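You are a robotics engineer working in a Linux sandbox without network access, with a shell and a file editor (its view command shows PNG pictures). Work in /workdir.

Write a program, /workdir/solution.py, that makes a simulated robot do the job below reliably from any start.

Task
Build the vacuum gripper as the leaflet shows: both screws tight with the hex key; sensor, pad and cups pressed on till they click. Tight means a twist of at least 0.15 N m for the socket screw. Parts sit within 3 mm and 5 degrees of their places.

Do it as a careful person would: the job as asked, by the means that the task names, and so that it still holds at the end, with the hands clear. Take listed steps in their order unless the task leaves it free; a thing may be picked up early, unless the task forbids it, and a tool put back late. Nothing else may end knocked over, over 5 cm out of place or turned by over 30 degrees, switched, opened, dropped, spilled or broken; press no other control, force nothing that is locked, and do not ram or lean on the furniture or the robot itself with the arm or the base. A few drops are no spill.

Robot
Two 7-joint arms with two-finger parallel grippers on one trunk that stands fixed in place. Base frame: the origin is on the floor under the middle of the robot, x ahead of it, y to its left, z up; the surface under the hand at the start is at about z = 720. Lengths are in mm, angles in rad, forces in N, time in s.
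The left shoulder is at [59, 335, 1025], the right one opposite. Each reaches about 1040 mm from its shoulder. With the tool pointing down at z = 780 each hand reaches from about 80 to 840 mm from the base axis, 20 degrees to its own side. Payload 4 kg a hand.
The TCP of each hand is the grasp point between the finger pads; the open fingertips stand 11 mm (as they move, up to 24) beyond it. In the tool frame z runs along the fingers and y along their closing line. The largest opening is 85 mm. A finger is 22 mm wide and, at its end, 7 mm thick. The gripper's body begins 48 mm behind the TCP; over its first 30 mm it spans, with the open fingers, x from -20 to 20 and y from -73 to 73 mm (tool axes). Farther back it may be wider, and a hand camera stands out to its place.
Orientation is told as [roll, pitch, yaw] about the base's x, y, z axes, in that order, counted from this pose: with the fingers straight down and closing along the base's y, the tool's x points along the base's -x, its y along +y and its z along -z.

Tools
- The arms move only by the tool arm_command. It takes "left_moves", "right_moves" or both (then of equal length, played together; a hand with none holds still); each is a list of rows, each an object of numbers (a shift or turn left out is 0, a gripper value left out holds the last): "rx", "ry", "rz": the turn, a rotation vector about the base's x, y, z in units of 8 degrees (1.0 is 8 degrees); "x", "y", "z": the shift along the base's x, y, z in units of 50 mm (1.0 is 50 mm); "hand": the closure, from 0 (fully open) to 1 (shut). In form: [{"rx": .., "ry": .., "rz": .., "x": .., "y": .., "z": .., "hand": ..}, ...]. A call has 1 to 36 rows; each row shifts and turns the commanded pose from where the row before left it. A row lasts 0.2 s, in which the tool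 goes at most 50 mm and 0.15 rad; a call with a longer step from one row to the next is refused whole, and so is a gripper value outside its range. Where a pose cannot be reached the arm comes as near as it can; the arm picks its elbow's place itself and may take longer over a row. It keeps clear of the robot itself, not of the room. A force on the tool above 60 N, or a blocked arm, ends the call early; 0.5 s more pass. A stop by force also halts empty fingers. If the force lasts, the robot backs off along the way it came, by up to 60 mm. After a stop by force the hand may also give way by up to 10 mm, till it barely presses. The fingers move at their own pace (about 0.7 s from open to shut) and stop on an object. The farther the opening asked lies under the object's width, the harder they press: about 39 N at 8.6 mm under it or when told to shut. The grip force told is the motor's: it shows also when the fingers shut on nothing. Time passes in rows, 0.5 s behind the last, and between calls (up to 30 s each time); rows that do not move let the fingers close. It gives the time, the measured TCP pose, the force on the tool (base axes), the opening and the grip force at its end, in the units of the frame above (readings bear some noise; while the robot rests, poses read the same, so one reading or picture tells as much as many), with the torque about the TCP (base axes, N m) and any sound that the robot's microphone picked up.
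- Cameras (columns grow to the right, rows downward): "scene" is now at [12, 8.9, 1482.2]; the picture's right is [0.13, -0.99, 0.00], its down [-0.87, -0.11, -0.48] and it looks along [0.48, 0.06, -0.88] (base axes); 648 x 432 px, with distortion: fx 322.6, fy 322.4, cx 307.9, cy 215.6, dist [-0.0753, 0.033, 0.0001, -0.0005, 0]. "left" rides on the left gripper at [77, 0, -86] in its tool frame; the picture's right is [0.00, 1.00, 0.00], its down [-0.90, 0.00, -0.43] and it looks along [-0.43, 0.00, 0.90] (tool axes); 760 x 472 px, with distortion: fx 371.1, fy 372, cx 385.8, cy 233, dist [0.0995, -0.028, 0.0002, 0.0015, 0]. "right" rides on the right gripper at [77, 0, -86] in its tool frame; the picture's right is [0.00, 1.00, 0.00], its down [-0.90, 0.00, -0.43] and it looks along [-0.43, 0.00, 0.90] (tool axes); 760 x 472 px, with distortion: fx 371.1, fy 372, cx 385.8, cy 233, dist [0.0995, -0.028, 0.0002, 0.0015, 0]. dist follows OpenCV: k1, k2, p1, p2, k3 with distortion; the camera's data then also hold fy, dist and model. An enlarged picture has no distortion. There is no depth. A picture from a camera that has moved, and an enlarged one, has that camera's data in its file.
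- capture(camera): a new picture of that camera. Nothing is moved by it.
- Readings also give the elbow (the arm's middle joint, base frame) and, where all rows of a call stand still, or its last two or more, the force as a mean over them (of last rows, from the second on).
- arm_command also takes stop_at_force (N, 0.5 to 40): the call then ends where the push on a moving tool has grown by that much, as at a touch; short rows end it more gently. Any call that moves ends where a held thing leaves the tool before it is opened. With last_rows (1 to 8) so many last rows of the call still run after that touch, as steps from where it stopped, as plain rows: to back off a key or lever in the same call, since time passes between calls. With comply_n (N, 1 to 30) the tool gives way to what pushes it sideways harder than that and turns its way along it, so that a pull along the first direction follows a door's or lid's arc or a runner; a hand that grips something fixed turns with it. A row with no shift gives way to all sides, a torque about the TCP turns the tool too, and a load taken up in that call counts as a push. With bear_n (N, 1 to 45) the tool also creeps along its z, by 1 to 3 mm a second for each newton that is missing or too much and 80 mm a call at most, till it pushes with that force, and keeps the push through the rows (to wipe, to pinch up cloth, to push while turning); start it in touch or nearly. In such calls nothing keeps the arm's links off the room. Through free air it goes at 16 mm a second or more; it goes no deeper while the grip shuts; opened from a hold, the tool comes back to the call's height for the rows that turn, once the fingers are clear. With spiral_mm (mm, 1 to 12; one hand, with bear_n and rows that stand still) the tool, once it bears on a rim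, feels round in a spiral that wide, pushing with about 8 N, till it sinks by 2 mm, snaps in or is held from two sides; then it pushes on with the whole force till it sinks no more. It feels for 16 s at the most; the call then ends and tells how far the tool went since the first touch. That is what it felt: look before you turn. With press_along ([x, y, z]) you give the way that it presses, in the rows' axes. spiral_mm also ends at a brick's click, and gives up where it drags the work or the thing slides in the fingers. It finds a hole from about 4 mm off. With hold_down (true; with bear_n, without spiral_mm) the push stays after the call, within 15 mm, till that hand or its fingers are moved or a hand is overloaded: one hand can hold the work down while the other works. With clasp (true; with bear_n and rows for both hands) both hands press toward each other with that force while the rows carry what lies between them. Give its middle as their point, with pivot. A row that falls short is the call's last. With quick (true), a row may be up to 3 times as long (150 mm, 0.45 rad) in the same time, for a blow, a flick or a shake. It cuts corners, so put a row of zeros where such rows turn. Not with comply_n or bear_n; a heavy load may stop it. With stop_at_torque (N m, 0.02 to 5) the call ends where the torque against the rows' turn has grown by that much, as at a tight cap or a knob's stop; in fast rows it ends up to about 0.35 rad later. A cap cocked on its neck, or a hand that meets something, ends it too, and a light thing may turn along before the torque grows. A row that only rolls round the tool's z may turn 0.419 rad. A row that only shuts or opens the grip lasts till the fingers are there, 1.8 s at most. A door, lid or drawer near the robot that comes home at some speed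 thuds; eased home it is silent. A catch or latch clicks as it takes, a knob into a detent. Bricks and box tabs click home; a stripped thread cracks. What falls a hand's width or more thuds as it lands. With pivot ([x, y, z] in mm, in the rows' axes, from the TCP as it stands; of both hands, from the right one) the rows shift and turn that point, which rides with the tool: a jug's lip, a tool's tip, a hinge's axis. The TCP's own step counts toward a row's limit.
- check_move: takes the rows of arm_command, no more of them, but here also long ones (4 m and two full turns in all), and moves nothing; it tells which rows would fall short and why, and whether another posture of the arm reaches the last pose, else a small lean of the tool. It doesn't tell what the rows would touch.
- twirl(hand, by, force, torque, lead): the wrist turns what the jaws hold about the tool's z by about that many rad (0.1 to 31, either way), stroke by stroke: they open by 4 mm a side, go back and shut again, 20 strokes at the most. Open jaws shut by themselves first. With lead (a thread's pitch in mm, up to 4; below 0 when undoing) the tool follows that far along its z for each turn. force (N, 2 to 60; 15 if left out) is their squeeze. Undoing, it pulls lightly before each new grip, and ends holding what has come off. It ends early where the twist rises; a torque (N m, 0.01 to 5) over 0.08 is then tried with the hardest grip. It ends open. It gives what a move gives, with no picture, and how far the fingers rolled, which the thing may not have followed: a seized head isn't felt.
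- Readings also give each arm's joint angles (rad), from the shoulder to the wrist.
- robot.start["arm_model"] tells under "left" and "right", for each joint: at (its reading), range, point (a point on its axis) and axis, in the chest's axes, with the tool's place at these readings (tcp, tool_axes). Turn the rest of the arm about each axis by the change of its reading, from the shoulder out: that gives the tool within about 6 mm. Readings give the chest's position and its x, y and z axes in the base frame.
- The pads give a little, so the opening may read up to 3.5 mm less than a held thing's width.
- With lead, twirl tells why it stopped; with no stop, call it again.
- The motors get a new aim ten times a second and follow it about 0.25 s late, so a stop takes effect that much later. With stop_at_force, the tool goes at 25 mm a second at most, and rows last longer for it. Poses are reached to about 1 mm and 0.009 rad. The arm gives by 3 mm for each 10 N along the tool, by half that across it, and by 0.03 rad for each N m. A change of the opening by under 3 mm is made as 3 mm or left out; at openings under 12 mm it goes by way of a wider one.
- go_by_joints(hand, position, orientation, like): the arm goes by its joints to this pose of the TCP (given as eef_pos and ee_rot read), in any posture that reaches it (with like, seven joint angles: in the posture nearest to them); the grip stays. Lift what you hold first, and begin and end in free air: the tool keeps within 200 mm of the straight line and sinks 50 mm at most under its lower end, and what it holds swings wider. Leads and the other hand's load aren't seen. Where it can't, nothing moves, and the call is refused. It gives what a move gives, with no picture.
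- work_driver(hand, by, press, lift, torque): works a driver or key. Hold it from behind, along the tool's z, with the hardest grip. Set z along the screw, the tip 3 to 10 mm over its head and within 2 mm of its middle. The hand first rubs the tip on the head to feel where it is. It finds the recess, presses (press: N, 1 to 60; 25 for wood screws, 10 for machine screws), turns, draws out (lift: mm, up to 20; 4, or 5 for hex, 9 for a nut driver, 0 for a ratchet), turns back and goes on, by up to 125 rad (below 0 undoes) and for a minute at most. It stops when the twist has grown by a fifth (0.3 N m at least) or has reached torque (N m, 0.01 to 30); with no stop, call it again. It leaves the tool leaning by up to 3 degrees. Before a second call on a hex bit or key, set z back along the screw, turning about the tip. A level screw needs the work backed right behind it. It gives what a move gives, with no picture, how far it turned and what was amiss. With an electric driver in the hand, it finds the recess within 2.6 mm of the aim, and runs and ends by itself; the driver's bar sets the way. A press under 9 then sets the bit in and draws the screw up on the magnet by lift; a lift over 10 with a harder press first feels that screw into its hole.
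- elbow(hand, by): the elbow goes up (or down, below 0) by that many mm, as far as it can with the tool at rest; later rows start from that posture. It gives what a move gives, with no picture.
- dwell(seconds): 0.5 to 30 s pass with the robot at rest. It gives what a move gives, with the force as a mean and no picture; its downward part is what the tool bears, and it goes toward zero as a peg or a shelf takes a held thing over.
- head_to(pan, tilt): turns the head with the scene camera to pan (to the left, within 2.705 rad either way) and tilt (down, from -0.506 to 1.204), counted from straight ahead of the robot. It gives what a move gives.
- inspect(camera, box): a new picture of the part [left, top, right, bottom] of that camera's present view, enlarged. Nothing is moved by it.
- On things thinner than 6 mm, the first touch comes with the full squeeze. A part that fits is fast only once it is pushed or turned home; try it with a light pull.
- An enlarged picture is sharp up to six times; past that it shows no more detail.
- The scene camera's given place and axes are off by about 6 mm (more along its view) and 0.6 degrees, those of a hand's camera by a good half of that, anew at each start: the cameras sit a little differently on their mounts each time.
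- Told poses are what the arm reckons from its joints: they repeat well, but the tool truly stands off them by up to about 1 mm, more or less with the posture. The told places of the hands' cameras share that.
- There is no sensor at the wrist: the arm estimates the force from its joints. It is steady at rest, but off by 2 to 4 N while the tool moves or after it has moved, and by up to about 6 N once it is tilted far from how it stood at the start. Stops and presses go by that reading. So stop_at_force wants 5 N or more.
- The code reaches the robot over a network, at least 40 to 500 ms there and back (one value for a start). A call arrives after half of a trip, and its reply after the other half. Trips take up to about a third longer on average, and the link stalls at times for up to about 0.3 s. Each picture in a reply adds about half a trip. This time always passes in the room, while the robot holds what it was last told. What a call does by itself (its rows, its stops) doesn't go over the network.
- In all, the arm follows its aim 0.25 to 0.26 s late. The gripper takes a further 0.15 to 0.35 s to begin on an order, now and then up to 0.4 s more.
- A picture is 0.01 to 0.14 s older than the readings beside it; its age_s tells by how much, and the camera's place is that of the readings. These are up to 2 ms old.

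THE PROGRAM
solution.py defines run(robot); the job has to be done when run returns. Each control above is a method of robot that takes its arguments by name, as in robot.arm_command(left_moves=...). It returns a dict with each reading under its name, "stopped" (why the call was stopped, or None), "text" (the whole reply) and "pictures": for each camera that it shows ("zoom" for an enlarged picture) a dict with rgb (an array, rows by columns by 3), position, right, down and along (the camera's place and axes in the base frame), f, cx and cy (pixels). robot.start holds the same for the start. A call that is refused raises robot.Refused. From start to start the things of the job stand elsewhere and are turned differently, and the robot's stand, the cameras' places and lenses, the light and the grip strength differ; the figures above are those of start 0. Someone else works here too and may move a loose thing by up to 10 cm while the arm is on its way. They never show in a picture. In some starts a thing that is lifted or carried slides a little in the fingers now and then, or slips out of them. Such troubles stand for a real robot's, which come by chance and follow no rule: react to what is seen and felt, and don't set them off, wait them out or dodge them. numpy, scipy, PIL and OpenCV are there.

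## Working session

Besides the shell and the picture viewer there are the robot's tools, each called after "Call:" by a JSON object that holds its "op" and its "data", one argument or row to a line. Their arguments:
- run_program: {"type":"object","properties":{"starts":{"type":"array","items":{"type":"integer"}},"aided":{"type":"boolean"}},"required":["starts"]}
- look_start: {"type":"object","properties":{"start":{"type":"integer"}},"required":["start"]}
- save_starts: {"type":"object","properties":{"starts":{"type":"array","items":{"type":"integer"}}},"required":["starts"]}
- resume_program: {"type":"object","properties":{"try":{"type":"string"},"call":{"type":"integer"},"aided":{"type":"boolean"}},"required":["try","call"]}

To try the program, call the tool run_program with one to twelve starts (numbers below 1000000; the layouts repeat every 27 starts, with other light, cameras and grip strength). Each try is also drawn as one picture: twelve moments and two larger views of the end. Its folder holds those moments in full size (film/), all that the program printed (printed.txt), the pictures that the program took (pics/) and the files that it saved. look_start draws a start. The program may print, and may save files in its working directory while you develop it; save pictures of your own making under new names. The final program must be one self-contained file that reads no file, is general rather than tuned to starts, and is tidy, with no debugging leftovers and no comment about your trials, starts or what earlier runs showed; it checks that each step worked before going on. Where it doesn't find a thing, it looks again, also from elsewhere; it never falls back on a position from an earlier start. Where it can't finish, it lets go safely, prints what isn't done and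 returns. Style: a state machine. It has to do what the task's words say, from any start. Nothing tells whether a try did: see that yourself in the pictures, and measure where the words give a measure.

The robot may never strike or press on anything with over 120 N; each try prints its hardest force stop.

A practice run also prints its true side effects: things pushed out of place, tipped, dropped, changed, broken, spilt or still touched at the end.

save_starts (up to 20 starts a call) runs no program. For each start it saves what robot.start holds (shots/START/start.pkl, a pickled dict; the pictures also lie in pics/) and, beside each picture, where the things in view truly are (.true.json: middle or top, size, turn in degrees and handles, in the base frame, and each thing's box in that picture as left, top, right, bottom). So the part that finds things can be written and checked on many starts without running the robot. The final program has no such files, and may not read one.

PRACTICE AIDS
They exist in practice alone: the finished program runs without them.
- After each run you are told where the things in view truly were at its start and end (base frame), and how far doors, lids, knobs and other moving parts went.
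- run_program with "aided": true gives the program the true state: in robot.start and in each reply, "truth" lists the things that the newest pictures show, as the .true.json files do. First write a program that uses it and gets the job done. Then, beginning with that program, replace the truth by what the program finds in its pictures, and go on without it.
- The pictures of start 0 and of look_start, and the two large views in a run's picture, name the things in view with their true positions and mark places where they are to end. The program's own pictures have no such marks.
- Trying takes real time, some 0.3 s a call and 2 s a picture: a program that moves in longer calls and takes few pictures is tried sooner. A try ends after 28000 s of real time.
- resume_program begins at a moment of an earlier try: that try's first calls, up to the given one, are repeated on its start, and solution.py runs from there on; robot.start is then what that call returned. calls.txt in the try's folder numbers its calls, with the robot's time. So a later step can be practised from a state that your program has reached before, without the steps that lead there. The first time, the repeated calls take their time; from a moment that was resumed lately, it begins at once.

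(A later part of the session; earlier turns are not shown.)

```bash
cd /workdir && cat src/h_bench.py src/i_plan.py src/j_seats.py
```

```text
# ---------------------------------------------------------------------------------------------
# The bench: what is known to stand where
# ---------------------------------------------------------------------------------------------

TABLE_TOP = box(0, 0, -50, 0, 900, 900)
WALLS = [box(480, 0, 0, 900, 100, 900), box(0, 740, 0, 900, 900, 100), box(0, -760, 0, 900, 900, 100)]


class Thing:
    """A thing that is to be handled.

    sure is false once it may have moved, seat is set once it is mounted, sunk is how far a screw has been turned in.
    """

    def __init__(self, kind, pose, sure=True):
        self.kind, self.pose, self.sure, self.seat, self.sunk = kind, pose, sure, None, 0.0

    @property
    def middle(self):
        return self.pose(self.kind.shape.middle)

    @property
    def solids(self):
        return [s.moved(self.pose) for s in self.kind.shape.solids]


class Bench:
    """The stand with the fixtures that go with it, the leaflet (in the stand's frame) and the things found."""

    def __init__(self, stand, leaflet):
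        self.stand, self.leaflet, self.things = stand, leaflet, []

    def fixed(self, solids):
        return [s.moved(self.stand) for s in solids]

    def sheet(self, margin):
        sheet = LEAFLET.solids[0]
        return self.fixed([Solid(self.leaflet @ sheet.pose, sheet.half + margin)])

    def screens(self, *but):
        """All that may hide something."""
        return (self.fixed(STAND.solids[1:] + [RACK, SOCKET]) + self.sheet(0)
                + [s for thing in self.things if thing not in but for s in thing.solids])

    def floors(self):
        return self.fixed([TABLE_TOP, *BASES])

    def floor_under(self, point):
        at = self.stand.local(point)
        return TABLE + max([2 * b.half[2] for b in BASES if (abs(at - b.pose.p) < b.half)[:2].all()] or [0])

    def hurdles(self, *but):
        """All that stands up from the floors."""
        return self.screens(*but) + self.sheet(9) + self.fixed(FITTINGS + WALLS)

    def obstacles(self, *but):
        return Obstacles(self.floors() + self.hurdles(*but))

    def bare_skin(self, shape, pose):
        """Points on a thing's surface, but for those where it may sit on a peg or in a hole."""
        points = pose(shape.skin)
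        return points[np.linalg.norm(self.stand.local(points)[:, None, :2] - PEGS_AND_HOLES, axis=2).min(1) > 7.6]

    def in_rack(self, key):
        """Whether the key at this pose stands in its hole as it should; it may lean a little there."""
        off = np.linalg.norm(key(17 * UP) - (self.stand @ KEY_HOME)(17 * UP))
        return off < 4.5 and key.tilt < 0.15 and abs(np.sin(key.yaw)) < 0.3

    def bare_spot(self, thing, side):
        """The place on this side of the table that has the most room for the thing."""
        hurdles = Obstacles(self.hurdles(thing) + self.fixed(BASES))
        places = self.stand([(x, side * y, 6) for x in range(-290, -150, 20) for y in range(20, 330, 20)])
        return max(places, key=lambda place: hurdles.gap(place[None], thing.kind.shape.radius + 85)
                   - 0.1 * np.linalg.norm(place[:2] - (410, 90 * side)))

    def of_kind(self, kind):
        return [thing for thing in self.things if thing.kind is kind]


def find_stand(view):
    """The stand's rough place in a picture of the whole bench, by the pattern that the grey bases make."""
    cell = 3.0
    x, y = np.meshgrid(np.arange(250, 1050, cell), np.arange(-800, 800, cell), indexing="ij")
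    redness = sample(view.redness - view.blueness / 2, view.project(np.stack([x, y, 0 * x + TABLE + 4], -1)))
    grey = np.float32(ramp(redness - np.percentile(redness, 25), 0, 0.4))
    u, v = np.meshgrid(np.arange(-180, 181, cell), np.arange(-510, 511, cell), indexing="ij")
    outside = np.min([np.maximum(abs(u - b.pose.p[0]) - b.half[0], abs(v - b.pose.p[1]) - b.half[1]) for b in BASES], 0)
    pattern = np.float32(-np.clip(outside / 3, -1, 1) * (abs(outside) < 18))
    pattern[pattern < 0] *= -pattern[pattern > 0].sum() / pattern[pattern < 0].sum()
    match = cv2.matchTemplate(grey, pattern, cv2.TM_CCORR)
    at = np.unravel_index(match.argmax(), match.shape)
    return Pose((x[at] + 180, y[at] + 510, TABLE))


def find_leaflet(view, stand):
    """The leaflet's pose in the stand's frame, and the share of its border that bears it out."""
    shot = Shot(view, stand.p, 0)
    lies = [R for lean in (0.5, 0.56, 0.62) for R in yaws(0.04, 0.13, turn([0, lean, 0]))]
    fits = [fit(LEAFLET, pose, [shot], [9, 6, 4, 3, 2], [10, 10, 0, 0, 0.03, 0.05])
            for _, pose in guesses(LEAFLET, [shot], stand((238, 35, 126)), lies, 100, 0)[:6]]
    pose, share, _ = max(fits, key=lambda f: f[1])
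    return stand.inverse() @ pose, share


def table_colour(views):
    """The table is the least red of what these views show."""
    pixels = np.vstack([v.colours.reshape(-1, 3) for v in views])
    redness = np.concatenate([v.redness[::4, ::4].ravel() for v in views])
    return np.median(pixels[redness < np.percentile(redness, 30)], 0)


def calibrate(views, stand):
    """Fits the stand's pose and the camera's error to views from all sides; gives both and how well they fit."""
    shots = [Shot(view, stand.p, STAND.radius) for view in views]
    seen = [guesses(STAND, [shot], stand(STAND.middle), yaws(0.04, 0.1), 30, 0)[0][1].p for shot in shots]
    error = np.zeros(6)
    pose, share, _ = fit(STAND, Pose(np.median(seen, 0)), shots, [7, 6, 5, 4, 3, 2, 1.5, 1, 0.7, 0.5, 0.5],
                         [10, 10, 0, 0, 0, 0.05], error=error)
    return pose, error, share


def spots(kind, view, bench, thorough):
    """Places in the view where the kind's colour shows; unless thorough, not on any known thing."""
    scale = view.scale(view.on_level(view.size / 2, TABLE))
    others = [thing for thing in bench.things if thorough and thing.kind is not kind]
    known = view.hand + bench.screens(*others) + bench.fixed(BOLTS + [STAND_LABEL]) * (kind.colour is wiry)
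    mask = np.uint8((kind.colour(view, scale) > 0.5) & ~view.cover(known, 2.0))
    disc = cv2.getStructuringElement(cv2.MORPH_ELLIPSE, (int(kind.grain * scale) | 1,) * 2)
    mask = cv2.morphologyEx(cv2.morphologyEx(mask, cv2.MORPH_CLOSE, disc), cv2.MORPH_OPEN, disc)
    _, _, stats, centres = cv2.connectedComponentsWithStats(mask)
    ground, places = bench.obstacles(), []
    for area, centre in zip(stats[1:, 4] / scale ** 2, centres[1:]):
        if kind.patch[0] < area < kind.patch[1]:
            ray = np.array([view.on_level(centre, z) for z in np.arange(TABLE + 110, TABLE - 4, -2)])
            level = ray[ground.hide(ray, view.pose.p).argmax(), 2]
            places.append(view.on_level(centre, level + 3 + min(kind.shape.middle[2], 20 if kind.big else 8)))
    return places


def sightings(kinds, views, bench, thorough):
    """For each kind: where things of it seem to lie in these views, as (merit, place), the likeliest first."""
    found = {kind: [] for kind in kinds}
    for view in views:
        for kind in kinds:
            for place in spots(kind, view, bench, thorough):
                pose, value = recognise(kind, [view], place, bench, quick=True)
                found[kind].append((value, pose(kind.shape.middle) if value > kind.proof else place))
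    for seen in found.values():
        seen.sort(key=lambda s: -s[0])
        seen[:] = [s for i, s in enumerate(seen) if all(np.linalg.norm((s[1] - t[1])[:2]) > 11 for t in seen[:i])]
    return found


# ---------------------------------------------------------------------------------------------
# Planning grips. A thing gets to its seat in one carry or, if it has to be turned over or to
# change hands, in several, between which it rests on the table.
# ---------------------------------------------------------------------------------------------

STANDOFF = 45.0
PLAY = 9.0
CARRY_COST = 3.0


def pitched(pitches, spins=(0.0,)):
    """Tool orientations that close across a thing's z."""
    return [turn(UP * spin) @ turn([0, pitch, 0]) @ DOWNWARD for spin in spins for pitch in pitches]


class Hold:
    """A pair of faces to hold a thing by, width apart, from z0 to z1 and reach to each side of its axis.

    tools are the tool orientations for it. squeeze is how far the jaws are told to close past the width,
    give is how far they may really get, least is the least length of the faces that the pads must cover.
    """

    def __init__(self, width, z0, z1, tools, squeeze=9.0, reach=0.0, least=3.5, give=4.6, cost=0.0):
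        self.width, self.z0, self.z1, self.tools = width, z0, z1, tools
        self.squeeze, self.reach, self.least, self.give, self.cost = squeeze, reach, least, give, cost

    def grips(self, shape):
        """Each way to lay the finger pads on the faces, as (tool pose in the thing's frame, cost, hold)."""
        tip, middle = fingertip(self.width), UP * (self.z0 + self.z1) / 2
        levels = np.linspace(self.z0, self.z1, 21)[:, None] * UP
        for R in self.tools:
            face = levels + np.linspace(-self.reach, self.reach, 9)[:, None, None] * np.cross(R[:, 1], UP)
            for bite, shift in itertools.product((0.5, 2, 3.5, 6, 10), (0,) if shape is PLATE else (0, -4.5, 4.5, -8, 8)):
                tool = Pose(middle + R @ (shift, 0, bite - tip), R)
                x, _, z = tool.local(face).transpose(2, 0, 1)
                covered = ((abs(x) < 10) & (z < tip - 0.7)).any(0).mean() * (self.z1 - self.z0)
                if covered >= self.least and hand_body(int(self.width) + 3).gap(tool.local(shape.skin)) > 0.3:
                    short = max(1 - covered / min(self.z1 - self.z0, 12), 0)
                    yield tool, self.cost + 5 * short ** 2 + (shift / 12) ** 2 + (max(5 - bite, 0) / 6) ** 2, self


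ALL_ROUND = pitched(np.radians(np.arange(-171, 181, 9)))
NEAR_UPRIGHT = np.radians([-24, -16, -8, 0, 8, 16, 24])
ACROSS_KEY = pitched(np.radians(np.arange(-135, 136, 9)), (np.pi / 2, -np.pi / 2))
KEY_FROM_BEHIND = Hold(16, 86, 106, pitched([0.0], (0, np.pi)), 16, 35)

HOLDS = {
    "gasket": [Hold(76, 0, 4, pitched(NEAR_UPRIGHT, (0, np.pi)), 3.5, 31, 1.5),
               Hold(62, 0, 4, pitched(NEAR_UPRIGHT, (np.pi / 2, -np.pi / 2)), 3.5, 38, 1.5)],
    "plate": [Hold(18, 8, 18, pitched(NEAR_UPRIGHT, np.arange(24) * np.pi / 12))],
    "key": [KEY_FROM_BEHIND, Hold(70, 86, 106, ACROSS_KEY, 9, 6, cost=3), Hold(6.4, 44, 76, ACROSS_KEY, 6.4, least=10, cost=4)],
    "screw": [Hold(13, 22, 30, ALL_ROUND)],
    "sensor": [Hold(16, 12, 34, ALL_ROUND, least=5)],
    "pad": [Hold(52, 18, 27, ALL_ROUND), Hold(22, 0, 11, ALL_ROUND)],
    "spring": [Hold(14, 0, 16, ALL_ROUND, least=6)],
    "collar": [Hold(18, 0, 10, ALL_ROUND)],
    "cup": [Hold(20, 10, 18.7, ALL_ROUND, 8.5, give=7)]}

RESTING_TILTS = {"screw": (1.42, 1.75), "sensor": (1.57,), "pad": (0, 0.87, 1.35), "spring": (0, 1.57),
                 "collar": (0, 1.57), "cup": (0, 1.4, 1.75), "plate": (0,), "gasket": (0,), "key": (1.57,)}


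class Grips:
    """Grips as arrays: tool poses in the thing's frame (p, R), their costs and their holds."""

    def __init__(self, grips):
        tools, costs, self.holds = zip(*grips)
        self.p, self.R = np.array([t.p for t in tools]), np.array([t.R for t in tools])
        self.cost = np.array(costs)
        self.attitudes, first, self.attitude = np.unique(self.R, return_index=True, return_inverse=True, axis=0)
        self.attitude, self.attitude_p = self.attitude.ravel(), self.p[first]
        self.hull = np.array([Pose(p, R)(hand_hull(int(hold.width))) for p, R, hold in zip(self.p, self.R, self.holds)])


@lru_cache(None)
def hand_hull(width):
    """The corners of the hand that come lowest, however it leans."""
    solids = hand_solids(width)
    return np.vstack([solids[i].corners() for i in (0, 1, 4, 7, 8, 10)])


@lru_cache(None)
def grips_of(name):
    return Grips([grip for hold in HOLDS[name] for grip in hold.grips(KINDS[name].shape)])


def steps(way, step):
    """Points along a way that is given as shifts from its start, with the length gone at each."""
    corners = np.array([np.zeros(3), *way])
    lengths = np.r_[0, np.cumsum(np.linalg.norm(np.diff(corners, axis=0), axis=1))]
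    gone = np.arange(step, lengths[-1] + step, step)
    return zip(np.stack([np.interp(gone, lengths, c) for c in corners.T], 1), gone)


def ways_out(points, obstacles):
    """Ways to lift a thing's points clear, as lists of shifts: straight up if that is free, else sideways first."""
    start = min(obstacles.gap(points), 0.5)

    def free(way):
        return all(obstacles.gap(points + shift, 3) > min(start - 0.8 + 0.12 * gone, 1.8) for shift, gone in steps(way, 2.5))

    if free([UP * STANDOFF]):
        return [[UP * STANDOFF]]
    for far in (5, 12, 22, 36):
        ways = [[UP * lift, UP * lift + far * side, UP * STANDOFF + far * side] for lift in (4, 8, 1.5) for side in RING[::3]]
        ways = [way for way in ways if free(way)]
        if ways:
            return ways[:6]
    return []


class Stop:
    """A pose at which one arm may take a thing up or let it go, with the cost of each grip there.

    The costs begin as lower bounds; resolve makes that of one grip true by testing for collisions.
    """

    def __init__(self, arm, kind, grips, pose, ways, room, extra=0.0):
        self.arm, self.grips, self.ways, self.room = arm, grips, ways, room
        level = turn(UP * np.arctan2(pose.axis[1], pose.axis[0])) @ turn([0, pose.tilt, 0])
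        self.poses = [Pose(pose.p, R) for R in level @ turn(np.arange(24)[:, None] * UP * np.pi / 12)] if kind.round else [pose]
        frames = np.array([pose.R for pose in self.poses])
        R = frames[None] @ grips.attitudes[:, None]
        p = pose.p + np.einsum("sij,gj->gsi", frames, grips.attitude_p)
        lean = angle(R[..., 2], -UP)
        strain = (arm.strain(p, R) + arm.strain(p + 40 * UP, R)) / 2 + lean ** 2 + (np.maximum(lean - 0.85, 0) / 0.17) ** 2
        lowest = pose.p[2] + (grips.hull @ frames[:, 2].T).min(1)
        self.costs = np.where(lowest > TABLE + room.floor_gap, strain[grips.attitude] + extra, np.inf)
        self.least = self.costs.min(1)
        self.way_of = {}

    def tool(self, grip, spin):
        return self.poses[spin] @ Pose(self.grips.p[grip], self.grips.R[grip])

    def resolve(self, grip):
        """Tells by how much the grip's cost has risen."""
        before = self.least[grip]
        while True:
            spin = self.costs[grip].argmin()
            if (grip, spin) in self.way_of or np.isinf(self.costs[grip, spin]):
                self.least[grip] = self.costs[grip, spin]
                return self.least[grip] - before
            cost, self.way_of[grip, spin] = self.room.cost(self.tool(grip, spin), self.grips.holds[grip].width, self.ways)
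            self.costs[grip, spin] += cost

    def visit(self, grip):
        spin = self.costs[grip].argmin()
        return Visit(self.arm, self.poses[spin], self.tool(grip, spin), self.grips.holds[grip], self.way_of[grip, spin])


Visit = namedtuple("Visit", "arm pose tool hold way")


class Room:
    """The room that one arm has for handling one thing; daring lets it go closer to what is in the way."""

    def __init__(self, bench, arm, *but, daring=0.0):
        self.floors = Obstacles(bench.floors())
        self.hurdles = Obstacles(bench.hurdles(*but) + [arm.parked_other()])
        self.floor_gap, self.least_gap, self.tried = 1.2 - daring / 4, 1.0 - daring, arm.tried

    def cost(self, tool, width, ways):
        """The cost of the hand's coming and going at this tool pose, and the way for it with the thing."""
        shut = clearance(self.hurdles, tool, width, 3)
        if shut < self.least_gap or min(clearance(self.floors, tool, w, 3) for w in (width, width + PLAY)) < self.floor_gap:
            return np.inf, None
        gap = shut + 4
        for back in (0, 10, 25, STANDOFF):
            gap = min(gap, clearance(self.hurdles, tool + -back * tool.axis, width + PLAY, 7))
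            if gap < self.least_gap:
                return np.inf, None
        for way in ways:
            if all(clearance(self.hurdles, tool + shift, width, 3) >= self.least_gap for shift, _ in steps(way, 15)):
                return ((7 - gap) / 3.5) ** 2 + 2 * sum(tool.distance(tried) < 25 for tried in self.tried), way
        return np.inf, None


def cheapest(starts, rests, ends):
    """The cheapest chain of at most three carries from a start to an end, or one that is nearly as cheap.

    starts and ends are lists of stops; each rest is a list with one stop for each arm.
    Gives the chain's cost and its first carry, as the visits to take the thing and to leave it.
    """
    stops = [stop for rest in rests for stop in rest]
    grips, found = starts[0].grips, (np.inf, None, None)
    for tolerance in itertools.count(0.1, 0.02):
        leaving, chains = starts, [[(0.0, [])] * len(starts)]
        best = (np.inf, None)
        for depth in range(3 if rests else 1):
            arrivals = carries(leaving, chains[-1], ends + stops, grips)
            best = min([best, *arrivals[:len(ends)]], key=lambda a: a[0])
            either = iter(arrivals[len(ends):])
            at_rests = [min([next(either) for _ in rest], key=lambda a: a[0]) for rest in rests]
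            leaving = stops
            chains.append([chain for chain, rest in zip(at_rests, rests) for _ in rest])
        cost, chain = best
        if cost + min(tolerance, 1.0) >= found[0]:
            return found
        cost += sum(stop.resolve(grip) for stop, grip in {(stop, grip) for *pair, grip in chain for stop in pair})
        if cost < found[0]:
            first, second, grip = chain[0]
            found = cost, first.visit(grip), second.visit(grip)


def carries(sources, chains, targets, grips):
    """For each target, the cheapest of the chains to the sources with one more carry added, as (cost, chain)."""
    found = {}
    for arm in {stop.arm for stop in targets}:
        own = [i for i, stop in enumerate(sources) if stop.arm is arm]
        if own:
            costs = np.array([sources[i].least + chains[i][0] for i in own])
            found[arm] = costs.min(0) + grips.cost + CARRY_COST, np.array(own)[costs.argmin(0)]
    arrivals = []
    for target in targets:
        costs, source = found.get(target.arm, (np.inf, None))
        costs = costs + target.least
        grip = costs.argmin()
        if np.isinf(costs[grip]):
            arrivals.append((np.inf, None))
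        else:
            arrivals.append((costs[grip], chains[source[grip]][1] + [(sources[source[grip]], target, grip)]))
    return arrivals


def resting_poses(bench, thing):
    """Poses in which the thing may be laid on free spots of the table."""
    shape, poses = thing.kind.shape, []
    for place in (bench.bare_spot(thing, side) for side in (-1, 1)):
        for tilt in RESTING_TILTS[thing.kind.name]:
            for R in yaws(np.pi / 6, first=turn([tilt, 0, 0])) if tilt or not thing.kind.round else UPRIGHT:
                pose = Pose(place - R @ shape.middle, R)
                poses.append(pose + UP * (TABLE + 1.0 - pose(shape.skin)[:, 2].min()))
    return poses


def plan(bench, arms, thing, goals, ignored=(), daring=0.0):
    """The cost of bringing the thing to one of the goals, and the first carry for it.

    goals are pairs of a pose and an extra cost; with none, the thing is only to be laid aside.
    """
    kind, grips = thing.kind, grips_of(thing.kind.name)
    rooms = {arm: Room(bench, arm, thing, *ignored, daring=daring) for arm in arms}
    ways = ways_out(bench.bare_skin(kind.shape, thing.pose), bench.obstacles(thing, *ignored)) or [[UP * STANDOFF]] * (daring > 0)

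    def stops(pose, ways, extra=0.0):
        return [Stop(arm, kind, grips, pose, ways, rooms[arm], extra) for arm in arms]

    starts = stops(thing.pose, ways)
    ends = [stop for pose, extra in goals for stop in stops(pose, [[UP * STANDOFF]], extra)]
    direct = cheapest(starts, [], ends) if ends else (np.inf,)
    if direct[0] < 2 * CARRY_COST + 1.5:
        return direct
    rests = [stops(pose, [[UP * STANDOFF]], 0.3 * pose.tilt * (not goals)) for pose in resting_poses(bench, thing)]
    return cheapest(starts, rests, ends) if ends else cheapest(starts, [], sum(rests, []))


def best_visit(bench, arm, thing, grips, goals, daring=0.0):
    """The best visit of this arm to one of the goals with one of these grips, or None."""
    room = Room(bench, arm, thing, daring=daring)
    stops = [Stop(arm, thing.kind, Grips(grips), pose, [[UP * STANDOFF]], room, extra) for pose, extra in goals]
    while True:
        stop = min(stops, key=lambda stop: stop.least.min())
        grip = stop.least.argmin()
        if np.isinf(stop.least[grip]):
            return None
        if stop.resolve(grip) == 0:
            return stop.visit(grip)


# ---------------------------------------------------------------------------------------------
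# The seats, in the order of the leaflet
# ---------------------------------------------------------------------------------------------

PLATE_LEVEL = 49.2
SCREW_TRAVEL = 6.8
SCREW_PITCH = 1.25


class Seat:
    """Where a thing belongs, in the frame of the mounted plate.

    entry is how far above its seat the thing first meets its pin or hole; drops are the heights
    at which it may be let go, the best first; click tells that it has to be pressed home.
    """

    def __init__(self, kind, place, entry, drops, click=False):
        self.kind, self.place, self.entry, self.drops, self.click = KINDS[kind], place, entry, drops, click
        self.name = f"{kind} at ({place[0]:.0f}, {place[1]:.0f})" if any(place[:2]) else kind
        self.reversible = kind in ("spring", "collar")

    def pose(self, plate):
        return plate @ Pose(self.place)

    def goals(self, plate):
        """The poses in which the thing may be let go, with their extra costs. The key may be set right later."""
        ways = [(Pose(), 0.0)] + [(Pose(2 * self.kind.shape.middle, turn([np.pi, 0, 0])), 0.0)] * self.reversible
        if self.kind.shape is KEY:
            ways += [(Pose(R=turn(UP * i * np.pi / 8)), 2.0 if i == 8 else 5.0) for i in range(1, 16)]
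        return [((self.pose(plate) + UP * drop) @ way, (drop - self.drops[0]) / 4 + extra) for drop in self.drops for way, extra in ways]

    def has(self, pose, plate):
        """Whether a thing at this pose sits in the seat or, if it has to click, is ready to be pressed home."""
        middle = self.kind.shape.middle
        x, y, z = self.pose(plate).local(pose(middle)) - middle
        tilt = min(pose.tilt, np.pi - pose.tilt) if self.reversible else pose.tilt
        twist = 0.0 if self.kind.round else abs(wrap(pose.yaw - plate.yaw))
        return np.hypot(x, y) < 2.2 and -2.5 < z < (self.entry - 2 if self.click else 2.8) and max(tilt, twist) < 0.1


GASKET_SEAT = Seat("gasket", (0, 0, 45 - PLATE_LEVEL), 12, (4.5, 6.5))
PLATE_SEAT = Seat("plate", (0, 0, 0), 7.8, (0.5,))
SCREW_SEATS = [Seat("screw", (x, y, -7.2), 15.2, (1.5, 5, 8)) for x, y in SCREW_HOLES]
LATER_SEATS = ([Seat("sensor", (*SENSOR_HOLE, -4), 12, (1.5, 5), True), Seat("pad", (0, 0, 20), 8, (1,), True)]
               + [Seat("spring", (x, y, 7.6), 33.4, (4, 10, 16)) for x, y in STEMS]
               + [Seat("collar", (x, y, 23.8), 17.2, (2, 7)) for x, y in STEMS]
               + [Seat("cup", (x, y, 34.3), 6.7, (1,), True) for x, y in STEMS])
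KEY_SEAT = Seat("key", KEY_HOME.p - UP * PLATE_LEVEL, 33, (3, 12))
SEATS = [GASKET_SEAT, PLATE_SEAT, *SCREW_SEATS, *LATER_SEATS]
```

```bash
cd /workdir && cat src/k_hand.py
```

```text
# ---------------------------------------------------------------------------------------------
# A hand's skills
# ---------------------------------------------------------------------------------------------

CLUTTER = box(0, 0, 0, 28, 900, 900)
CALIBRATION_VIEWS = ((0, 0.45, 230, 0.4), (1.6, 0.35, 200, 0), (2.4, 0.3, 260, 0),
                     (0, 0.3, 230, -0.4), (-1.6, 0.35, 200, 0), (-2.4, 0.3, 260, 0))
GLARE = 0.75
PRESS_LIMIT = 52.0
TIGHT_TORQUE = 0.4
PROBES = sorted(((1.6 * i + 0.8 * (j % 2), 1.4 * j) for i in range(-5, 6) for j in range(-2, 3)), key=lambda p: np.hypot(p[0], 1.5 * p[1]))


class Hand:
    """An arm with its camera.

    held is the thing in the fingers, grip its pose in the tool frame, hold the faces that it is held by.
    stand and plate are the poses of the stand and the mounted plate as this hand measures them.
    """

    def __init__(self, robot, name):
        self.arm = Arm(robot, name)
        self.camera = Camera(self.arm)
        self.bench = self.other = self.stand = self.plate = None
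        self.held = self.grip = self.hold = None
        self.parked = False

    # Moving about

    def park(self):
        if not self.parked:
            self.move(self.arm.parking, STROKE)
            self.parked = True

    def travel(self, goal, width=None):
        """Goes to the goal round all that is known to be in the way, once the other hand is parked."""
        self.other.park()
        self.parked = False
        self.move(goal, width)

    def move(self, goal, width):
        arm, start = self.arm, self.arm.pose
        route = [goal]
        if self.bench:
            obstacles = self.surroundings()
            ends = [(pose.p, self.gap(obstacles, pose, width or arm.opening)) for pose in (start, goal)]
            routes = [[goal]] + [[arm.within_reach(end + (-back, arm.side * aside, max(TABLE + height - end.p[2], 0)))
                                  for end in (start, goal)] + [goal]
                                 for back, aside in ((0, 0), (70, 0), (0, 120)) for height in (90, 120, 160, 200, 250)]
            least = np.inf
            for candidate in routes:
                risk = self.risk(candidate, obstacles, ends, width or arm.opening, least)
                least, route = min((least, route), (risk, candidate), key=lambda r: r[0])
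                if least <= 0:
                    break
            if least > 18:
                raise Trouble("there is no free way")
        arm.go([(pose, 35 if self.held else 45) for pose in route], width)
        arm.raise_elbow()

    def surroundings(self):
        bench = self.bench
        return Obstacles(bench.hurdles(self.held) + bench.fixed([CLUTTER]) + [self.arm.parked_other()])

    def gap(self, obstacles, tool, width, most=25.0):
        gap = clearance(obstacles, tool, width, most)
        return min(gap, obstacles.gap((tool @ self.grip)(self.held.kind.shape.skin), most)) if self.held else gap

    def risk(self, route, obstacles, ends, width, enough):
        """How much nearer than wanted the route comes to an obstacle; near its ends it may come as near as they are."""
        risk = -1.0
        for a, b in zip([self.arm.pose] + route, route):
            for pose in self.arm.between(a, b, 20):
                wanted = min(24, *(gap - 2 + 0.2 * np.linalg.norm(pose.p - end) for end, gap in ends))
                risk = max(risk, wanted - self.gap(obstacles, pose, width))
                if risk >= enough:
                    return risk
        return risk

    def back_off(self, distance=STANDOFF):
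        pose = self.arm.pose
        self.arm.go([(pose + -distance * pose.axis, 15)])

    # Looking

    def calibrate(self, stand):
        """Finds the camera's error, the table's colour and the stand's pose; tells how well they fit."""
        arm, camera, aim = self.arm, self.camera, stand(UP * 40)
        views = []
        for twist, lean, distance, aside in CALIBRATION_VIEWS:
            R = arm.leaning(aim, lean, twist)
            pose = arm.within_reach(Pose(aim - R @ camera.mount(distance * unit([aside, -0.12, 1])), R), 725)
            self.travel(pose + UP * max(0, TABLE + 140 - pose.p[2]), STROKE)
            views.append(camera.shoot(aim, 150))
        camera.table = table_colour(views)
        self.stand, camera.error, share = calibrate(views, stand)
        self.plate = self.stand + UP * PLATE_LEVEL
        return share

    def observe(self, point, field, slant=0.5, distance=230, earlier=(), but=(), shrink=1):
        """Goes where the point can be seen, from another side than in the earlier views, and takes a picture."""
        sights = [s for s in sight_lines(slant) if all(angle(s, point - v.pose.p) > 1.2 * slant for v in earlier)]
        screens, obstacles = Obstacles(self.bench.screens(*but)), self.surroundings()
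        options = [(cost + 8 * screens.hide(point + 8 * RING[::6], point - farther * distance * sight).mean() + 3.5 * farther, pose)
                   for farther in (1, 1.2, 1.45)
                   for sight, (cost, pose) in zip(sights, self.camera.vantages(point, sights, farther * distance))]
        for cost, pose in sorted(options, key=lambda option: option[0]):
            if cost < 50 and self.gap(obstacles, pose, STROKE) > 24:
                self.travel(pose)
                return self.camera.shoot(point, field, shrink)
        raise Trouble("there is no place to look from")

    def locate(self, kind, place, *but):
        """The pose of a thing of this kind near the place, from two or three sides; None if there is none."""
        views = []
        for count in (1, 2, 3):
            views.append(self.observe(place, kind.field, earlier=views[-1:], but=but, shrink=kind.shrink))
            if count > 1:
                pose, value = recognise(kind, views, place, self.bench, *but)
                if value > kind.proof + 0.15 or value < kind.proof - 0.15:
                    break
        return pose if value > kind.proof else None

    def refit(self, thing, pose, slack, frame=np.eye(3), views=None):
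        """The thing's pose near the given one, from where the camera is or from these views, and its merit."""
        kind, place = thing.kind, pose(thing.kind.shape.middle)
        views = views or [self.camera.shoot(place, kind.field - 15, kind.shrink)]
        shots = kind.shots(views, place, self.bench.screens(thing))
        pose = fit(kind.shape, pose, shots, [3.0] + SPANS, slack, frame)[0]
        return pose, merit(kind, pose, shots, GLARE if kind.colour in (black, white) else 0.0)

    def measure_grip(self):
        """Looks how the held thing lies in the fingers; tells how far it has slid. A cup is pressed oval there."""
        arm, thing, kind, shape = self.arm, self.held, self.held.kind, self.held.kind.shape
        self.check_hold()
        tool = arm.pose
        closing = tool.R[:, 1]
        squashed = np.eye(3) - np.outer(closing, closing) * max(1 - arm.opening / 21.7, 0) * (shape is CUP)
        thing.pose = tool @ self.grip
        middle = thing.middle
        before = Pose(middle - squashed @ thing.pose.R @ shape.middle, squashed @ thing.pose.R)
        view = self.camera.shoot(middle, kind.field - 15, kind.shrink)
        sight = unit(middle - view.pose.p)
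        frame = np.array([np.cross(closing, sight), closing, sight]).T
        spin = 0.03 if shape is PLATE else 0.005
        pose, value = self.refit(thing, before, [1.5, 0.3, 0.2, 0.01, 0.03, spin], frame, [view])
        if value < kind.proof + 0.1 or np.linalg.norm(pose(shape.middle) - middle) > 1.5:
            lies = [turn(a * closing) @ before.R for a in np.arange(-0.8, 0.81, 0.1)]
            found = guesses(shape, kind.shots([view], middle, []), middle, lies, 8, 8)[:4]
            for guess in [pose] + [onto_fingers(guess, before, tool, view, shape) for _, guess in found]:
                other, better = self.refit(thing, guess, [1.5, 0.3, 1.5, 0.01, 0.06, spin], frame, [view])
                pose, value = max((pose, value), (other, better - 0.06), key=lambda f: f[1])
        if value < kind.proof - 0.15:
            return 0.0
        thing.pose = Pose(pose.p, Rotation.from_matrix(np.linalg.solve(squashed, pose.R)).as_matrix())
        self.grip = tool.inverse() @ thing.pose
        return np.linalg.norm(pose(shape.skin) - before(shape.skin), axis=1).max()

    def measure_key(self):
        """Finds the tip of the key that is held from behind: by a touch on the bare table, and by a look at it there."""
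        arm = self.arm
        spot = np.array([*self.bench.bare_spot(self.held, arm.side)[:2], TABLE])
        R = arm.leaning(spot)
        tool = Pose(spot - R @ self.grip.p, R)
        self.travel(tool + 35 * UP)
        self.check_hold()
        short = arm.feel(tool + -8 * UP, step=4)
        arm.rest()
        key = arm.pose @ self.grip
        if 2 < short < 24:
            self.grip = arm.pose.inverse() @ (key + UP * (TABLE - key.p[2]))
        arm.go([(tool + 45 * UP, 15)])
        self.check_hold()
        key = arm.pose @ self.grip
        shot = Shot(self.camera.shoot(key.p, 50, 2), key.p, KEY_TIP.radius, screens=[HANDLE.moved(key)])
        guess = guesses(KEY_TIP, [shot], key(KEY_TIP.middle), [key.R], 10, 0)[0][1]
        tip, share, _ = fit(KEY_TIP, guess, [shot], SPANS, [3, 3, 0, 0, 0, 0])
        if share > 0.65 and abs(arm.pose.local(tip.p)[1]) < 2.5:
            self.grip = arm.pose.inverse() @ tip

    def measure_work(self):
        """Measures the mounted plate, or the stand while there is none, from where the camera is."""
        plate = next((thing for thing in self.bench.of_kind(KINDS["plate"]) if thing.seat), None)
        view = self.camera.shoot(self.plate(UP * 15), 170)
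        self.held.pose = self.arm.pose @ self.grip
        if plate:
            pose, value = self.refit(plate, self.plate, [1.5, 1.5, 1, 0.003, 0.003, 0.02], views=[view])
            if value > 0.25:
                self.plate = plate.pose = pose
        else:
            screens = [s for thing in self.bench.things for s in thing.solids]
            shot = Shot(view, self.stand.p, STAND.radius, screens=screens)
            pose, share, count = fit(STAND, self.stand, [shot], SPANS[1:], [0.7, 0.7, 0.5, 0, 0, 0.005])
            self.plate = (pose if share * count > 25 else self.stand) + UP * PLATE_LEVEL

    # Taking up and putting down

    def still_holds(self):
        """Whether the held thing keeps the fingers from closing as far as they are told."""
        self.arm.rest()
        return self.arm.opening > self.hold.width - self.hold.squeeze + 1.5

    def check_hold(self):
        if not self.still_holds():
            raise Slipped(f"the {self.held.kind.name} is no longer in the fingers")

    def pick(self, thing, visit):
        """Grips the thing as planned, after a last look at it, and lifts it clear."""
        arm, hold = self.arm, visit.hold
        self.travel(visit.tool + -STANDOFF * visit.tool.axis, min(hold.width + PLAY, STROKE))
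        tilts = 0.02 * (min(thing.pose.tilt, np.pi - thing.pose.tilt) > 0.01)
        pose, value = self.refit(thing, visit.pose, [2, 2, 0.5, tilts, tilts, 0.06])
        thing.sure = False
        if value < thing.kind.proof - 0.1 or np.linalg.norm(pose.p - visit.pose.p) > 4:
            raise Trouble(f"the {thing.kind.name} is not where it was")
        tool = pose @ visit.pose.inverse() @ visit.tool
        arm.tried.append(tool)
        if arm.feel(tool, step=5) > 2.5:
            self.back_off()
            raise Trouble(f"something is in the way of the fingers at the {thing.kind.name}")
        arm.settle(tool, 0.7)
        missed = tool.local(arm.pose.p) * [1, 0, 1]
        self.hold = hold
        arm.set_width(hold.width - hold.squeeze)
        arm.rest()
        if not -hold.give < arm.opening - hold.width < 3 or arm.read("grip_force") < 2:
            arm.set_width(hold.width + PLAY)
            self.back_off()
            raise Trouble(f"the fingers did not get the {thing.kind.name}")
        self.held, self.grip, thing.seat = thing, tool.inverse() @ pose + -missed, None
        arm.go([(tool + shift, 12) for shift in visit.way])

    def hover(self, goals, height):
        """Brings the held thing over the best of the goals, as it really lies in the fingers; gives the visit."""
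        for _ in range(3):
            grips = [(self.grip.inverse(), 0.0, self.hold)]
            visits = (best_visit(self.bench, self.arm, self.held, grips, goals, daring) for daring in (0, 1.5))
            visit = next((visit for visit in visits if visit), None)
            if not visit:
                break
            self.travel(visit.tool + UP * height)
            if self.held.kind.shape is KEY or self.measure_grip() < 3:
                return visit
        raise Trouble(f"the {self.held.kind.name} cannot be put there as it lies in the fingers")

    def let_go(self):
        thing, arm = self.held, self.arm
        thing.pose, thing.sure = arm.pose @ self.grip, False
        arm.set_width(self.hold.width + PLAY)
        self.held = None
        self.back_off()

    def lay_down(self, poses):
        """Lays the held thing on the table, in the best of these poses."""
        visit = self.hover([(pose, 0.0) for pose in poses], 35)
        self.arm.feel(visit.pose @ self.grip.inverse(), step=5)
        self.let_go()

    def put_down_here(self):
        """Lowers the held thing till it touches something, and lets go."""
        self.arm.feel(self.arm.pose + UP * (TABLE - self.arm.pose.p[2]), step=5)
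        self.let_go()

    def insert(self, seat):
        """Puts the held thing on its pins or in its hole, and lets go. Where it meets a rim, it is tried a little aside."""
        arm, middle, on_work = self.arm, seat.kind.shape.middle, seat is not KEY_SEAT
        frame = self.plate if on_work else self.stand + UP * PLATE_LEVEL
        visit = self.hover(seat.goals(frame), seat.entry - seat.drops[0] + 22)
        arm.tried.append(visit.tool)
        depth = seat.entry - (visit.pose(middle) - seat.pose(frame)(middle))[2]
        closing, goal = unit(visit.tool.R[:, 1] * [1, 1, 0]), visit.pose
        for attempt, (across, along) in enumerate(PROBES[:7 if on_work else 29]):
            if on_work:
                if attempt and self.measure_grip() > 3:
                    raise Slipped(f"the {seat.kind.name} has slid in the fingers")
                self.measure_work()
                goal = self.plate @ frame.inverse() @ visit.pose
            if self.lower(goal @ self.grip.inverse() + (across * np.cross(closing, UP) + along * closing), depth):
                self.let_go()
                return
            arm.go([(arm.pose + UP * (24 if on_work else 9), 10)])
        raise Trouble(f"the {seat.kind.name} does not go into its place")

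    def lower(self, tool, depth):
        """Lowers the held thing straight to this tool pose, over the last depth mm of which it is guided; tells if it went in."""
        arm, above = self.arm, tool + UP * (depth + 4)
        if arm.feel(above, step=5) > 2:
            return False
        arm.settle(above, 0.35)
        return arm.feel(tool, step=3 if depth < 15 else 5) < depth - min(0.35 * depth, 10)

    # Pressing and screwing

    def pressing_pose(self, thing, seat):
        """The cost and the tool pose for laying the shut fingertips on top of the thing."""
        top = seat.pose(self.plate)(UP * (thing.kind.shape.height + 1))
        tips = np.array([(11 * a, 7 * b, fingertip(0)) for a, b in CORNERS])
        hurdles, options = Obstacles(self.bench.hurdles(thing)), [(np.inf, None)]
        for lean, twist in itertools.product(np.arange(0, 0.45, 0.05), np.arange(-4, 5) * np.pi / 8):
            R = self.arm.leaning(top, lean, twist)
            lowest = np.average(tips, 0, np.exp(-(tips @ R[2]) / 0.4))
            pose = Pose(top - R @ lowest, R)
            if clearance(hurdles, pose, 0, 4) > 3:
                options.append((self.arm.strain(pose.p + 15 * UP, R) + (lean / 0.12) ** 2, pose))
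        return min(options, key=lambda option: option[0])

    def press(self, tool):
        """Presses down with the shut fingertips, in small steps, till there is a click; tells if there was one."""
        arm = self.arm
        self.travel(tool + UP * 25, 0.0)
        arm.rest()
        if arm.feel(tool + UP * 5, step=5) < 2:
            arm.settle(tool + UP * 5)
        arm.rest()
        idle, pushed = arm.force, np.zeros(3)
        if arm.feel(tool + -4 * UP, step=2.5) > 0.8:
            for _ in range(12):
                arm.rest()
                load = arm.force - idle
                if "snap" in arm.sounds or load[2] > PRESS_LIMIT - 4:
                    break
                # Under load the arm gives way sideways too, which would jam the part: the steps make up for it.
                step = np.array([*(0.22 * load[:2]), -min(2.2, 0.3 * (PRESS_LIMIT - load[2]))])
                pushed += step
                if arm.play([dict(zip("xyz", map(float, step / 50)))]):
                    pushed[:] = 0
                    break
        arm.play([dict(zip("xyz", map(float, shift / 50))) for shift in (-pushed, 12 * UP, 25 * UP)])
        return "snap" in arm.sounds

    def over_screw(self, tip, twist=0.0):
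        """The most upright tool pose within reach that has the held key's tip at this point."""
        arm = self.arm
        for lean in np.arange(0, 0.2, 0.004):
            R = arm.leaning(tip, lean, twist)
            tool = Pose(tip - R @ self.grip.p, R)
            if np.linalg.norm(tool.p - WRIST_TO_TCP * tool.axis - arm.shoulder) < 730:
                break
        return tool

    def drive(self, screw):
        """Turns the screw in with the held key, and keeps track of how far it has sunk; tells if it got tight."""
        arm, seat = self.arm, screw.seat
        self.travel(arm.within_reach(self.over_screw(screw.pose(UP * SCREW.height) + 40 * UP), 729))
        self.check_hold()
        self.measure_work()
        loose = seat.pose(self.plate)(UP * SCREW.height)
        tip = loose + UP * (6 - min(screw.sunk, SCREW_TRAVEL - 2))
        if arm.feel(self.over_screw(tip), step=5) > 3:
            self.back_off()
            raise Trouble("the key met something over the screw")
        for _ in range(8):
            twist = wrap(lean_and_yaw(arm.pose.R)[1] - arm.azimuth(loose) - np.pi)
            arm.settle(self.over_screw(tip, twist))
            stopped = arm.call("work_driver", hand=arm.name, by=90, press=10, lift=5, torque=TIGHT_TORQUE)
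            screw.sunk += arm.reply["turned"] * SCREW_PITCH / (2 * np.pi)
            if stopped:
                break
            tip = arm.pose(self.grip.p) + 4.5 * UP
        down = arm.pose(self.grip.p)[2] < loose[2] - SCREW_TRAVEL - 2
        self.back_off(35)
        return "twist has" in (stopped or "") and down


def onto_fingers(guess, before, tool, view, shape):
    """A guess at a held thing's pose, slid along the line of sight to where it is nearest to its last pose."""
    middle = guess(shape.middle)
    ray = unit(middle - view.pose.p)
    shift = (before(shape.middle) - middle) @ ray * ray
    shift -= (middle + shift - before(shape.middle)) @ tool.R[:, 1] * tool.R[:, 1]
    return guess + shift
```

```bash
cd /workdir && cat src/l_job.py
```

```text
# ---------------------------------------------------------------------------------------------
# The job
# ---------------------------------------------------------------------------------------------

TROUBLES_PER_STEP = 15
SEATED = 0.55
KEY_REACH = KEY.height - 36 + fingertip(16)
KEY_GRIPS = [(Pose(KEY_REACH * UP, R), 0.0, KEY_FROM_BEHIND) for R in KEY_FROM_BEHIND.tools]


class Job:
    """The state machine. Each state is a method that gives the next state, or None at the end."""

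    def __init__(self, robot):
        self.robot = robot
        self.left, self.right = self.hands = Hand(robot, "left"), Hand(robot, "right")
        self.left.other, self.right.other = self.right, self.left
        self.bench = None
        self.done, self.tight = {}, set()
        self.seat = self.thing = self.take = self.leave = None
        self.troubles = self.searches = self.presses = 0
        self.slipped = False

    def run(self):
        state = self.find_bench
        while state:
            try:
                state = state()
            except (Trouble, self.robot.Refused) as trouble:
                print(f"{state.__name__}: {trouble}")
                self.troubles += 1
                self.slipped = isinstance(trouble, Slipped)
                if self.troubles > TROUBLES_PER_STEP + 3:
                    state = self.report
                elif self.troubles > TROUBLES_PER_STEP:
                    state = self.finish
                else:
                    state = self.recover

    # What the states share

    @property
    def arms(self):
        return [hand.arm for hand in self.hands]

    @property
    def hand(self):
        """The hand that does the present carry."""
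        return next((hand for hand in self.hands if self.take and hand.arm is self.take.arm), None)

    def hand_for(self, place):
        """The hand that is at work if the place is not far over on the other side, else the one on that side."""
        return max(self.hands, key=lambda hand: hand.arm.side * place[1] + (0 if hand.parked else 140))

    def missing(self, kind):
        return sum(seat.kind is kind for seat in SEATS + [KEY_SEAT]) - len(self.bench.of_kind(kind))

    def scan(self, points, slant):
        """Yields pictures till all these points of the table have been seen."""
        screens = Obstacles(self.bench.screens())
        while len(points):
            hands = [self.hand_for(point) for point in points]
            hand = min(hands, key=lambda hand: hand.parked)
            own = points[[other is hand for other in hands]]
            first = own[(own[:, 1] * hand.arm.side - 0.1 * abs(own[:, 0] - hand.arm.pose.p[0])).argmax()]
            near = own[np.linalg.norm(own - first, axis=1) < 135]
            aim = near[(np.linalg.norm(near[:, None] - points, axis=2) < 135).sum(1).argmax()]
            view = hand.observe(aim, 230, slant, 300)
            seen = (view.inside(view.project(points), 25) & ~Obstacles(view.hand).hide(points, view.pose.p)
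                    & ~screens.hide(points, view.pose.p))
            points = points[~seen & (np.linalg.norm(points - aim, axis=1) > 70)]
            yield view

    def search(self, kinds, around, radius, thorough=False):
        """Looks over the table round a place, and adds the missing things of these kinds that it finds."""
        bench, kinds = self.bench, [kind for kind in kinds if self.missing(kind)]
        if not kinds:
            return
        points = bench.stand([(x, y, 15) for x in range(-375, 286, 30) for y in range(-585, 586, 30)])
        points = points[np.linalg.norm((points - around)[:, :2], axis=1) < radius]
        points = points[~Obstacles(bench.sheet(10)).hide(points, bench.stand((-400, 0, 2000)))]
        for kind, seen in sightings(kinds, self.scan(points, 0.55 if thorough else 0.25), bench, thorough).items():
            places = [place for value, place in seen[:self.missing(kind) + 3] if value > kind.proof - (0.3 if thorough else 0.15)]
            while places and self.missing(kind):
                likely = places[:self.missing(kind)]
                place = places.pop(int(np.argmin([self.hand_for(place).parked for place in likely])))
                pose = self.hand_for(place).locate(kind, place)
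                if pose and all(np.linalg.norm(pose(kind.shape.middle) - thing.middle) > 8 for thing in bench.of_kind(kind)):
                    bench.things.append(Thing(kind, pose))

    def make_sure(self, thing):
        """Finds a thing again that may have moved, or forgets it if it is not near where it was."""
        pose = self.hand_for(thing.middle).locate(thing.kind, thing.middle, thing)
        if pose:
            thing.pose, thing.sure = pose, True
        else:
            self.bench.things.remove(thing)
            for thorough in (False, True):
                self.search([thing.kind], thing.middle, 150, thorough)

    def errand(self, things, goals):
        """Plans the next carry of one of the things, or of a thing that is in their way."""
        bench, best = self.bench, (np.inf,)
        for thing in things:
            best = min(best, (*plan(bench, self.arms, thing, goals), thing), key=lambda b: b[0])
            if best[0] < CARRY_COST + 2.5:
                break
        if np.isinf(best[0]):
            best = self.unblock(things[0], goals)
        if np.isinf(best[0]):
            things[0].sure = False
            raise Trouble(f"no grip is found for the {things[0].kind.name}")
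        _, self.take, self.leave, self.thing = best
        return self.pick

    def unblock(self, thing, goals):
        """A carry that frees the thing of a neighbour, else one that passes closer to what is in the way."""
        bench = self.bench
        near = sorted((other for other in bench.things if other is not thing and not other.seat
                       and np.linalg.norm(other.middle - thing.middle) < 70 + other.kind.shape.radius + thing.kind.shape.radius),
                      key=lambda other: np.linalg.norm(other.middle - thing.middle))
        for count in range(1, len(near) + 1):
            if np.isfinite(plan(bench, self.arms, thing, goals, near[:count])[0]):
                aside = plan(bench, self.arms, near[count - 1], [])
                if np.isfinite(aside[0]):
                    return *aside, near[count - 1]
        for daring in (1.5, 3.5):
            best = plan(bench, self.arms, thing, goals, daring=daring)
            if np.isfinite(best[0]):
                break
        return *best, thing

    def will_be_shut_in(self, thing):
        """Whether the thing will be much harder to take up once the steps before its own are done."""
        if np.linalg.norm(thing.middle - self.bench.stand.p) > 150 or thing.kind is KEY_SEAT.kind:
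            return False
        earlier = list(itertools.takewhile(lambda seat: seat.kind is not thing.kind, SEATS))
        later = Bench(self.bench.stand, self.bench.leaflet)
        later.things = [other for other in self.bench.things if all(other.kind is not seat.kind for seat in earlier)]
        now = plan(later, self.arms, thing, [])[0]
        later.things += [Thing(seat.kind, seat.pose(self.right.plate)) for seat in earlier]
        return plan(later, self.arms, thing, [])[0] > now + 2.5

    def sits_right(self, hand, views):
        """Whether the pictures show the thing in its seat."""
        pose, value = hand.refit(self.thing, self.seat.pose(hand.plate), [0.8, 0.8, 2, 0.02, 0.02, 0.02], views=views)
        return value > SEATED and self.seat.has(pose, hand.plate)

    def start_afresh(self):
        """Forgets the tries at a step once there is headway."""
        self.troubles = self.searches = self.presses = 0
        for arm in self.arms:
            arm.sounds, arm.tried = "", []

    # The states

    def find_bench(self):
        for hand in self.hands:
            hand.park()
        self.left.arm.rest()
        view = View(self.robot.inspect(camera="scene", box=[0, 0, *self.robot.start["pictures"]["scene"]["rgb"].shape[1::-1]])["pictures"]["zoom"])
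        stand = find_stand(view)
        leaflet, share = find_leaflet(view, stand)
        if share < 0.5:
            raise Trouble("the bench is not recognised")
        self.bench = self.left.bench = self.right.bench = Bench(stand, leaflet)
        self.bench.things.append(Thing(KEY_SEAT.kind, stand @ KEY_HOME, sure=False))
        return self.calibrate

    def calibrate(self):
        for hand in (self.right, self.left):
            if hand.calibrate(self.bench.stand) < 0.55:
                raise Trouble(f"the stand is not recognised by the {hand.arm.name} camera")
            self.bench.stand = hand.stand
        return self.survey

    def survey(self):
        self.search(KINDS.values(), self.bench.stand.p, 480)
        return self.choose

    def choose(self):
        """Decides what is to be done next."""
        bench = self.bench
        unsure = [thing for thing in bench.things if not thing.sure]
        if unsure:
            self.make_sure(unsure[0])
            return self.choose
        key_is_home = any(bench.in_rack(key.pose) for key in bench.of_kind(KEY_SEAT.kind))
        self.seat = next((seat for seat in SEATS if seat not in self.done), None) if key_is_home else KEY_SEAT
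        if self.seat not in (KEY_SEAT, GASKET_SEAT, PLATE_SEAT, *SCREW_SEATS) and len(self.tight) < len(SCREW_SEATS):
            return self.fetch_key
        if not self.seat:
            return self.finish
        if self.seat is PLATE_SEAT:
            for thing in bench.things:
                if not thing.seat and thing.kind is not PLATE_SEAT.kind and self.will_be_shut_in(thing):
                    return self.errand([thing], [])
        things = [thing for thing in bench.of_kind(self.seat.kind) if not thing.seat]
        if not things:
            return self.look_again
        place = self.seat.pose(self.right.plate).p
        things.sort(key=lambda thing: np.linalg.norm(thing.middle - place))
        if self.seat is not KEY_SEAT and self.seat.has(things[0].pose, self.right.plate) and self.presses < 3:
            self.thing = things[0]
            return self.fasten
        if np.linalg.norm(things[0].middle - place) < 30:
            things = things[:1]
        return self.errand(things, self.seat.goals(self.right.plate))

    def look_again(self):
        """Looks at the seat, then searches round the stand and over the whole table, from ever other sides."""
        self.searches += 1
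        if self.searches > 5:
            print(f"no {self.seat.kind.name} is found")
            return self.finish
        if self.searches == 1:
            self.bench.things.append(Thing(self.seat.kind, self.seat.pose(self.right.plate), sure=False))
        else:
            self.search([self.seat.kind], self.bench.stand.p, np.inf, thorough=self.searches > 2)
        return self.choose

    def pick(self):
        self.hand.pick(self.thing, self.take)
        return self.carry

    def carry(self):
        at_seat = np.linalg.norm((self.leave.pose.p - self.seat.pose(self.right.plate).p)[:2]) < 20
        if not at_seat or self.thing.kind is not self.seat.kind:
            return self.lay_down
        return self.return_key if self.seat is KEY_SEAT else self.insert

    def lay_down(self):
        self.hand.lay_down([self.leave.pose])
        return self.choose

    def insert(self):
        self.presses = 0
        for arm in self.arms:
            arm.sounds = ""
        self.hand.insert(self.seat)
        return self.check

    def check(self):
        """Looks whether the thing has come to its seat."""
        hand, thing, seat = self.hand, self.thing, self.seat
        thing.pose = seat.pose(hand.plate)
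        views = None
        for look in range(3):
            if look:
                views = [hand.observe(thing.middle, thing.kind.field, earlier=views or (), but=[thing], shrink=thing.kind.shrink)]
            if self.sits_right(hand, views):
                return self.fasten
        raise Trouble(f"the {seat.name} does not sit right")

    def fasten(self):
        """Presses the seated thing home if it has to click and has not yet."""
        if self.seat.click and not any("snap" in arm.sounds for arm in self.arms):
            self.presses += 1
            self.thing.sure = False
            poses = [(*hand.pressing_pose(self.thing, self.seat), hand) for hand in self.hands]
            _, tool, hand = min(poses, key=lambda p: p[0] + 1.5 * p[2].parked)
            if not tool or not hand.press(tool):
                raise Trouble(f"the {self.seat.name} did not click")
        self.thing.sure, self.thing.seat, self.done[self.seat] = True, self.seat, self.thing
        self.start_afresh()
        return self.choose

    def fetch_key(self):
        hand, self.thing = self.right, self.bench.of_kind(KEY_SEAT.kind)[0]
        self.take = best_visit(self.bench, hand.arm, self.thing, KEY_GRIPS, [(self.thing.pose, 0.0)])
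        if not self.take:
            self.thing.sure = False
            raise Trouble("the key cannot be reached")
        hand.pick(self.thing, self.take)
        return self.tighten

    def tighten(self):
        """Tightens the next screw. One that does not turn at all is looked at again."""
        hand, seat = self.right, next(seat for seat in SCREW_SEATS if seat not in self.tight)
        screw = self.done[seat]
        for _ in range(3):
            hand.measure_key()
            if np.linalg.norm((hand.grip.p - KEY_REACH * UP) * [1, 1, 0.3]) > 3:
                raise Trouble("the key has slid in the fingers")
            if hand.drive(screw):
                self.tight.add(seat)
                screw.pose += -SCREW_TRAVEL * UP
                self.start_afresh()
                return self.tighten if len(self.tight) < len(SCREW_SEATS) else self.return_key
        if screw.sunk < 0.5:
            del self.done[seat]
            screw.sure, screw.seat = False, None
        raise Trouble(f"the {seat.name} does not get tight")

    def return_key(self):
        if self.hand.hold is KEY_FROM_BEHIND:
            self.hand.measure_key()
        self.hand.insert(KEY_SEAT)
        return self.choose

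    def recover(self):
        """Frees the hands after a trouble."""
        if not self.bench:
            return self.find_bench
        if not (self.left.stand and self.right.stand):
            return self.calibrate
        hand = self.hand
        if not hand or not hand.held:
            return self.choose
        thing = hand.held
        if not hand.still_holds():
            thing.pose, hand.held = hand.arm.pose @ hand.grip, None
            seat = next(seat for seat in (self.seat, KEY_SEAT, *SEATS) if seat.kind is thing.kind).pose(hand.plate)
            at_seat = np.linalg.norm((thing.pose.p - seat.p)[:2]) < 20
            thing.pose = seat if at_seat else thing.pose + UP * (TABLE + 12 - thing.middle[2])
            hand.back_off()
        elif hand.hold is KEY_FROM_BEHIND:
            return self.return_key
        elif self.troubles % 4 and self.slipped:
            return self.carry
        else:
            hand.lay_down(resting_poses(self.bench, thing))
        return self.choose

    def finish(self):
        for hand in self.hands:
            if hand.held:
                try:
                    hand.lay_down(resting_poses(self.bench, hand.held))
                except Trouble:
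                    hand.put_down_here()
        for hand in self.hands:
            hand.park()
        return self.report

    def report(self):
        open_ = [seat.name for seat in SEATS if seat not in self.done]
        open_ += [f"tightening the {seat.name}" for seat in SCREW_SEATS if seat not in self.tight]
        print("Not done: " + ", ".join(open_) if open_ else "The gripper is built.")


def run(robot):
    Job(robot).run()
```

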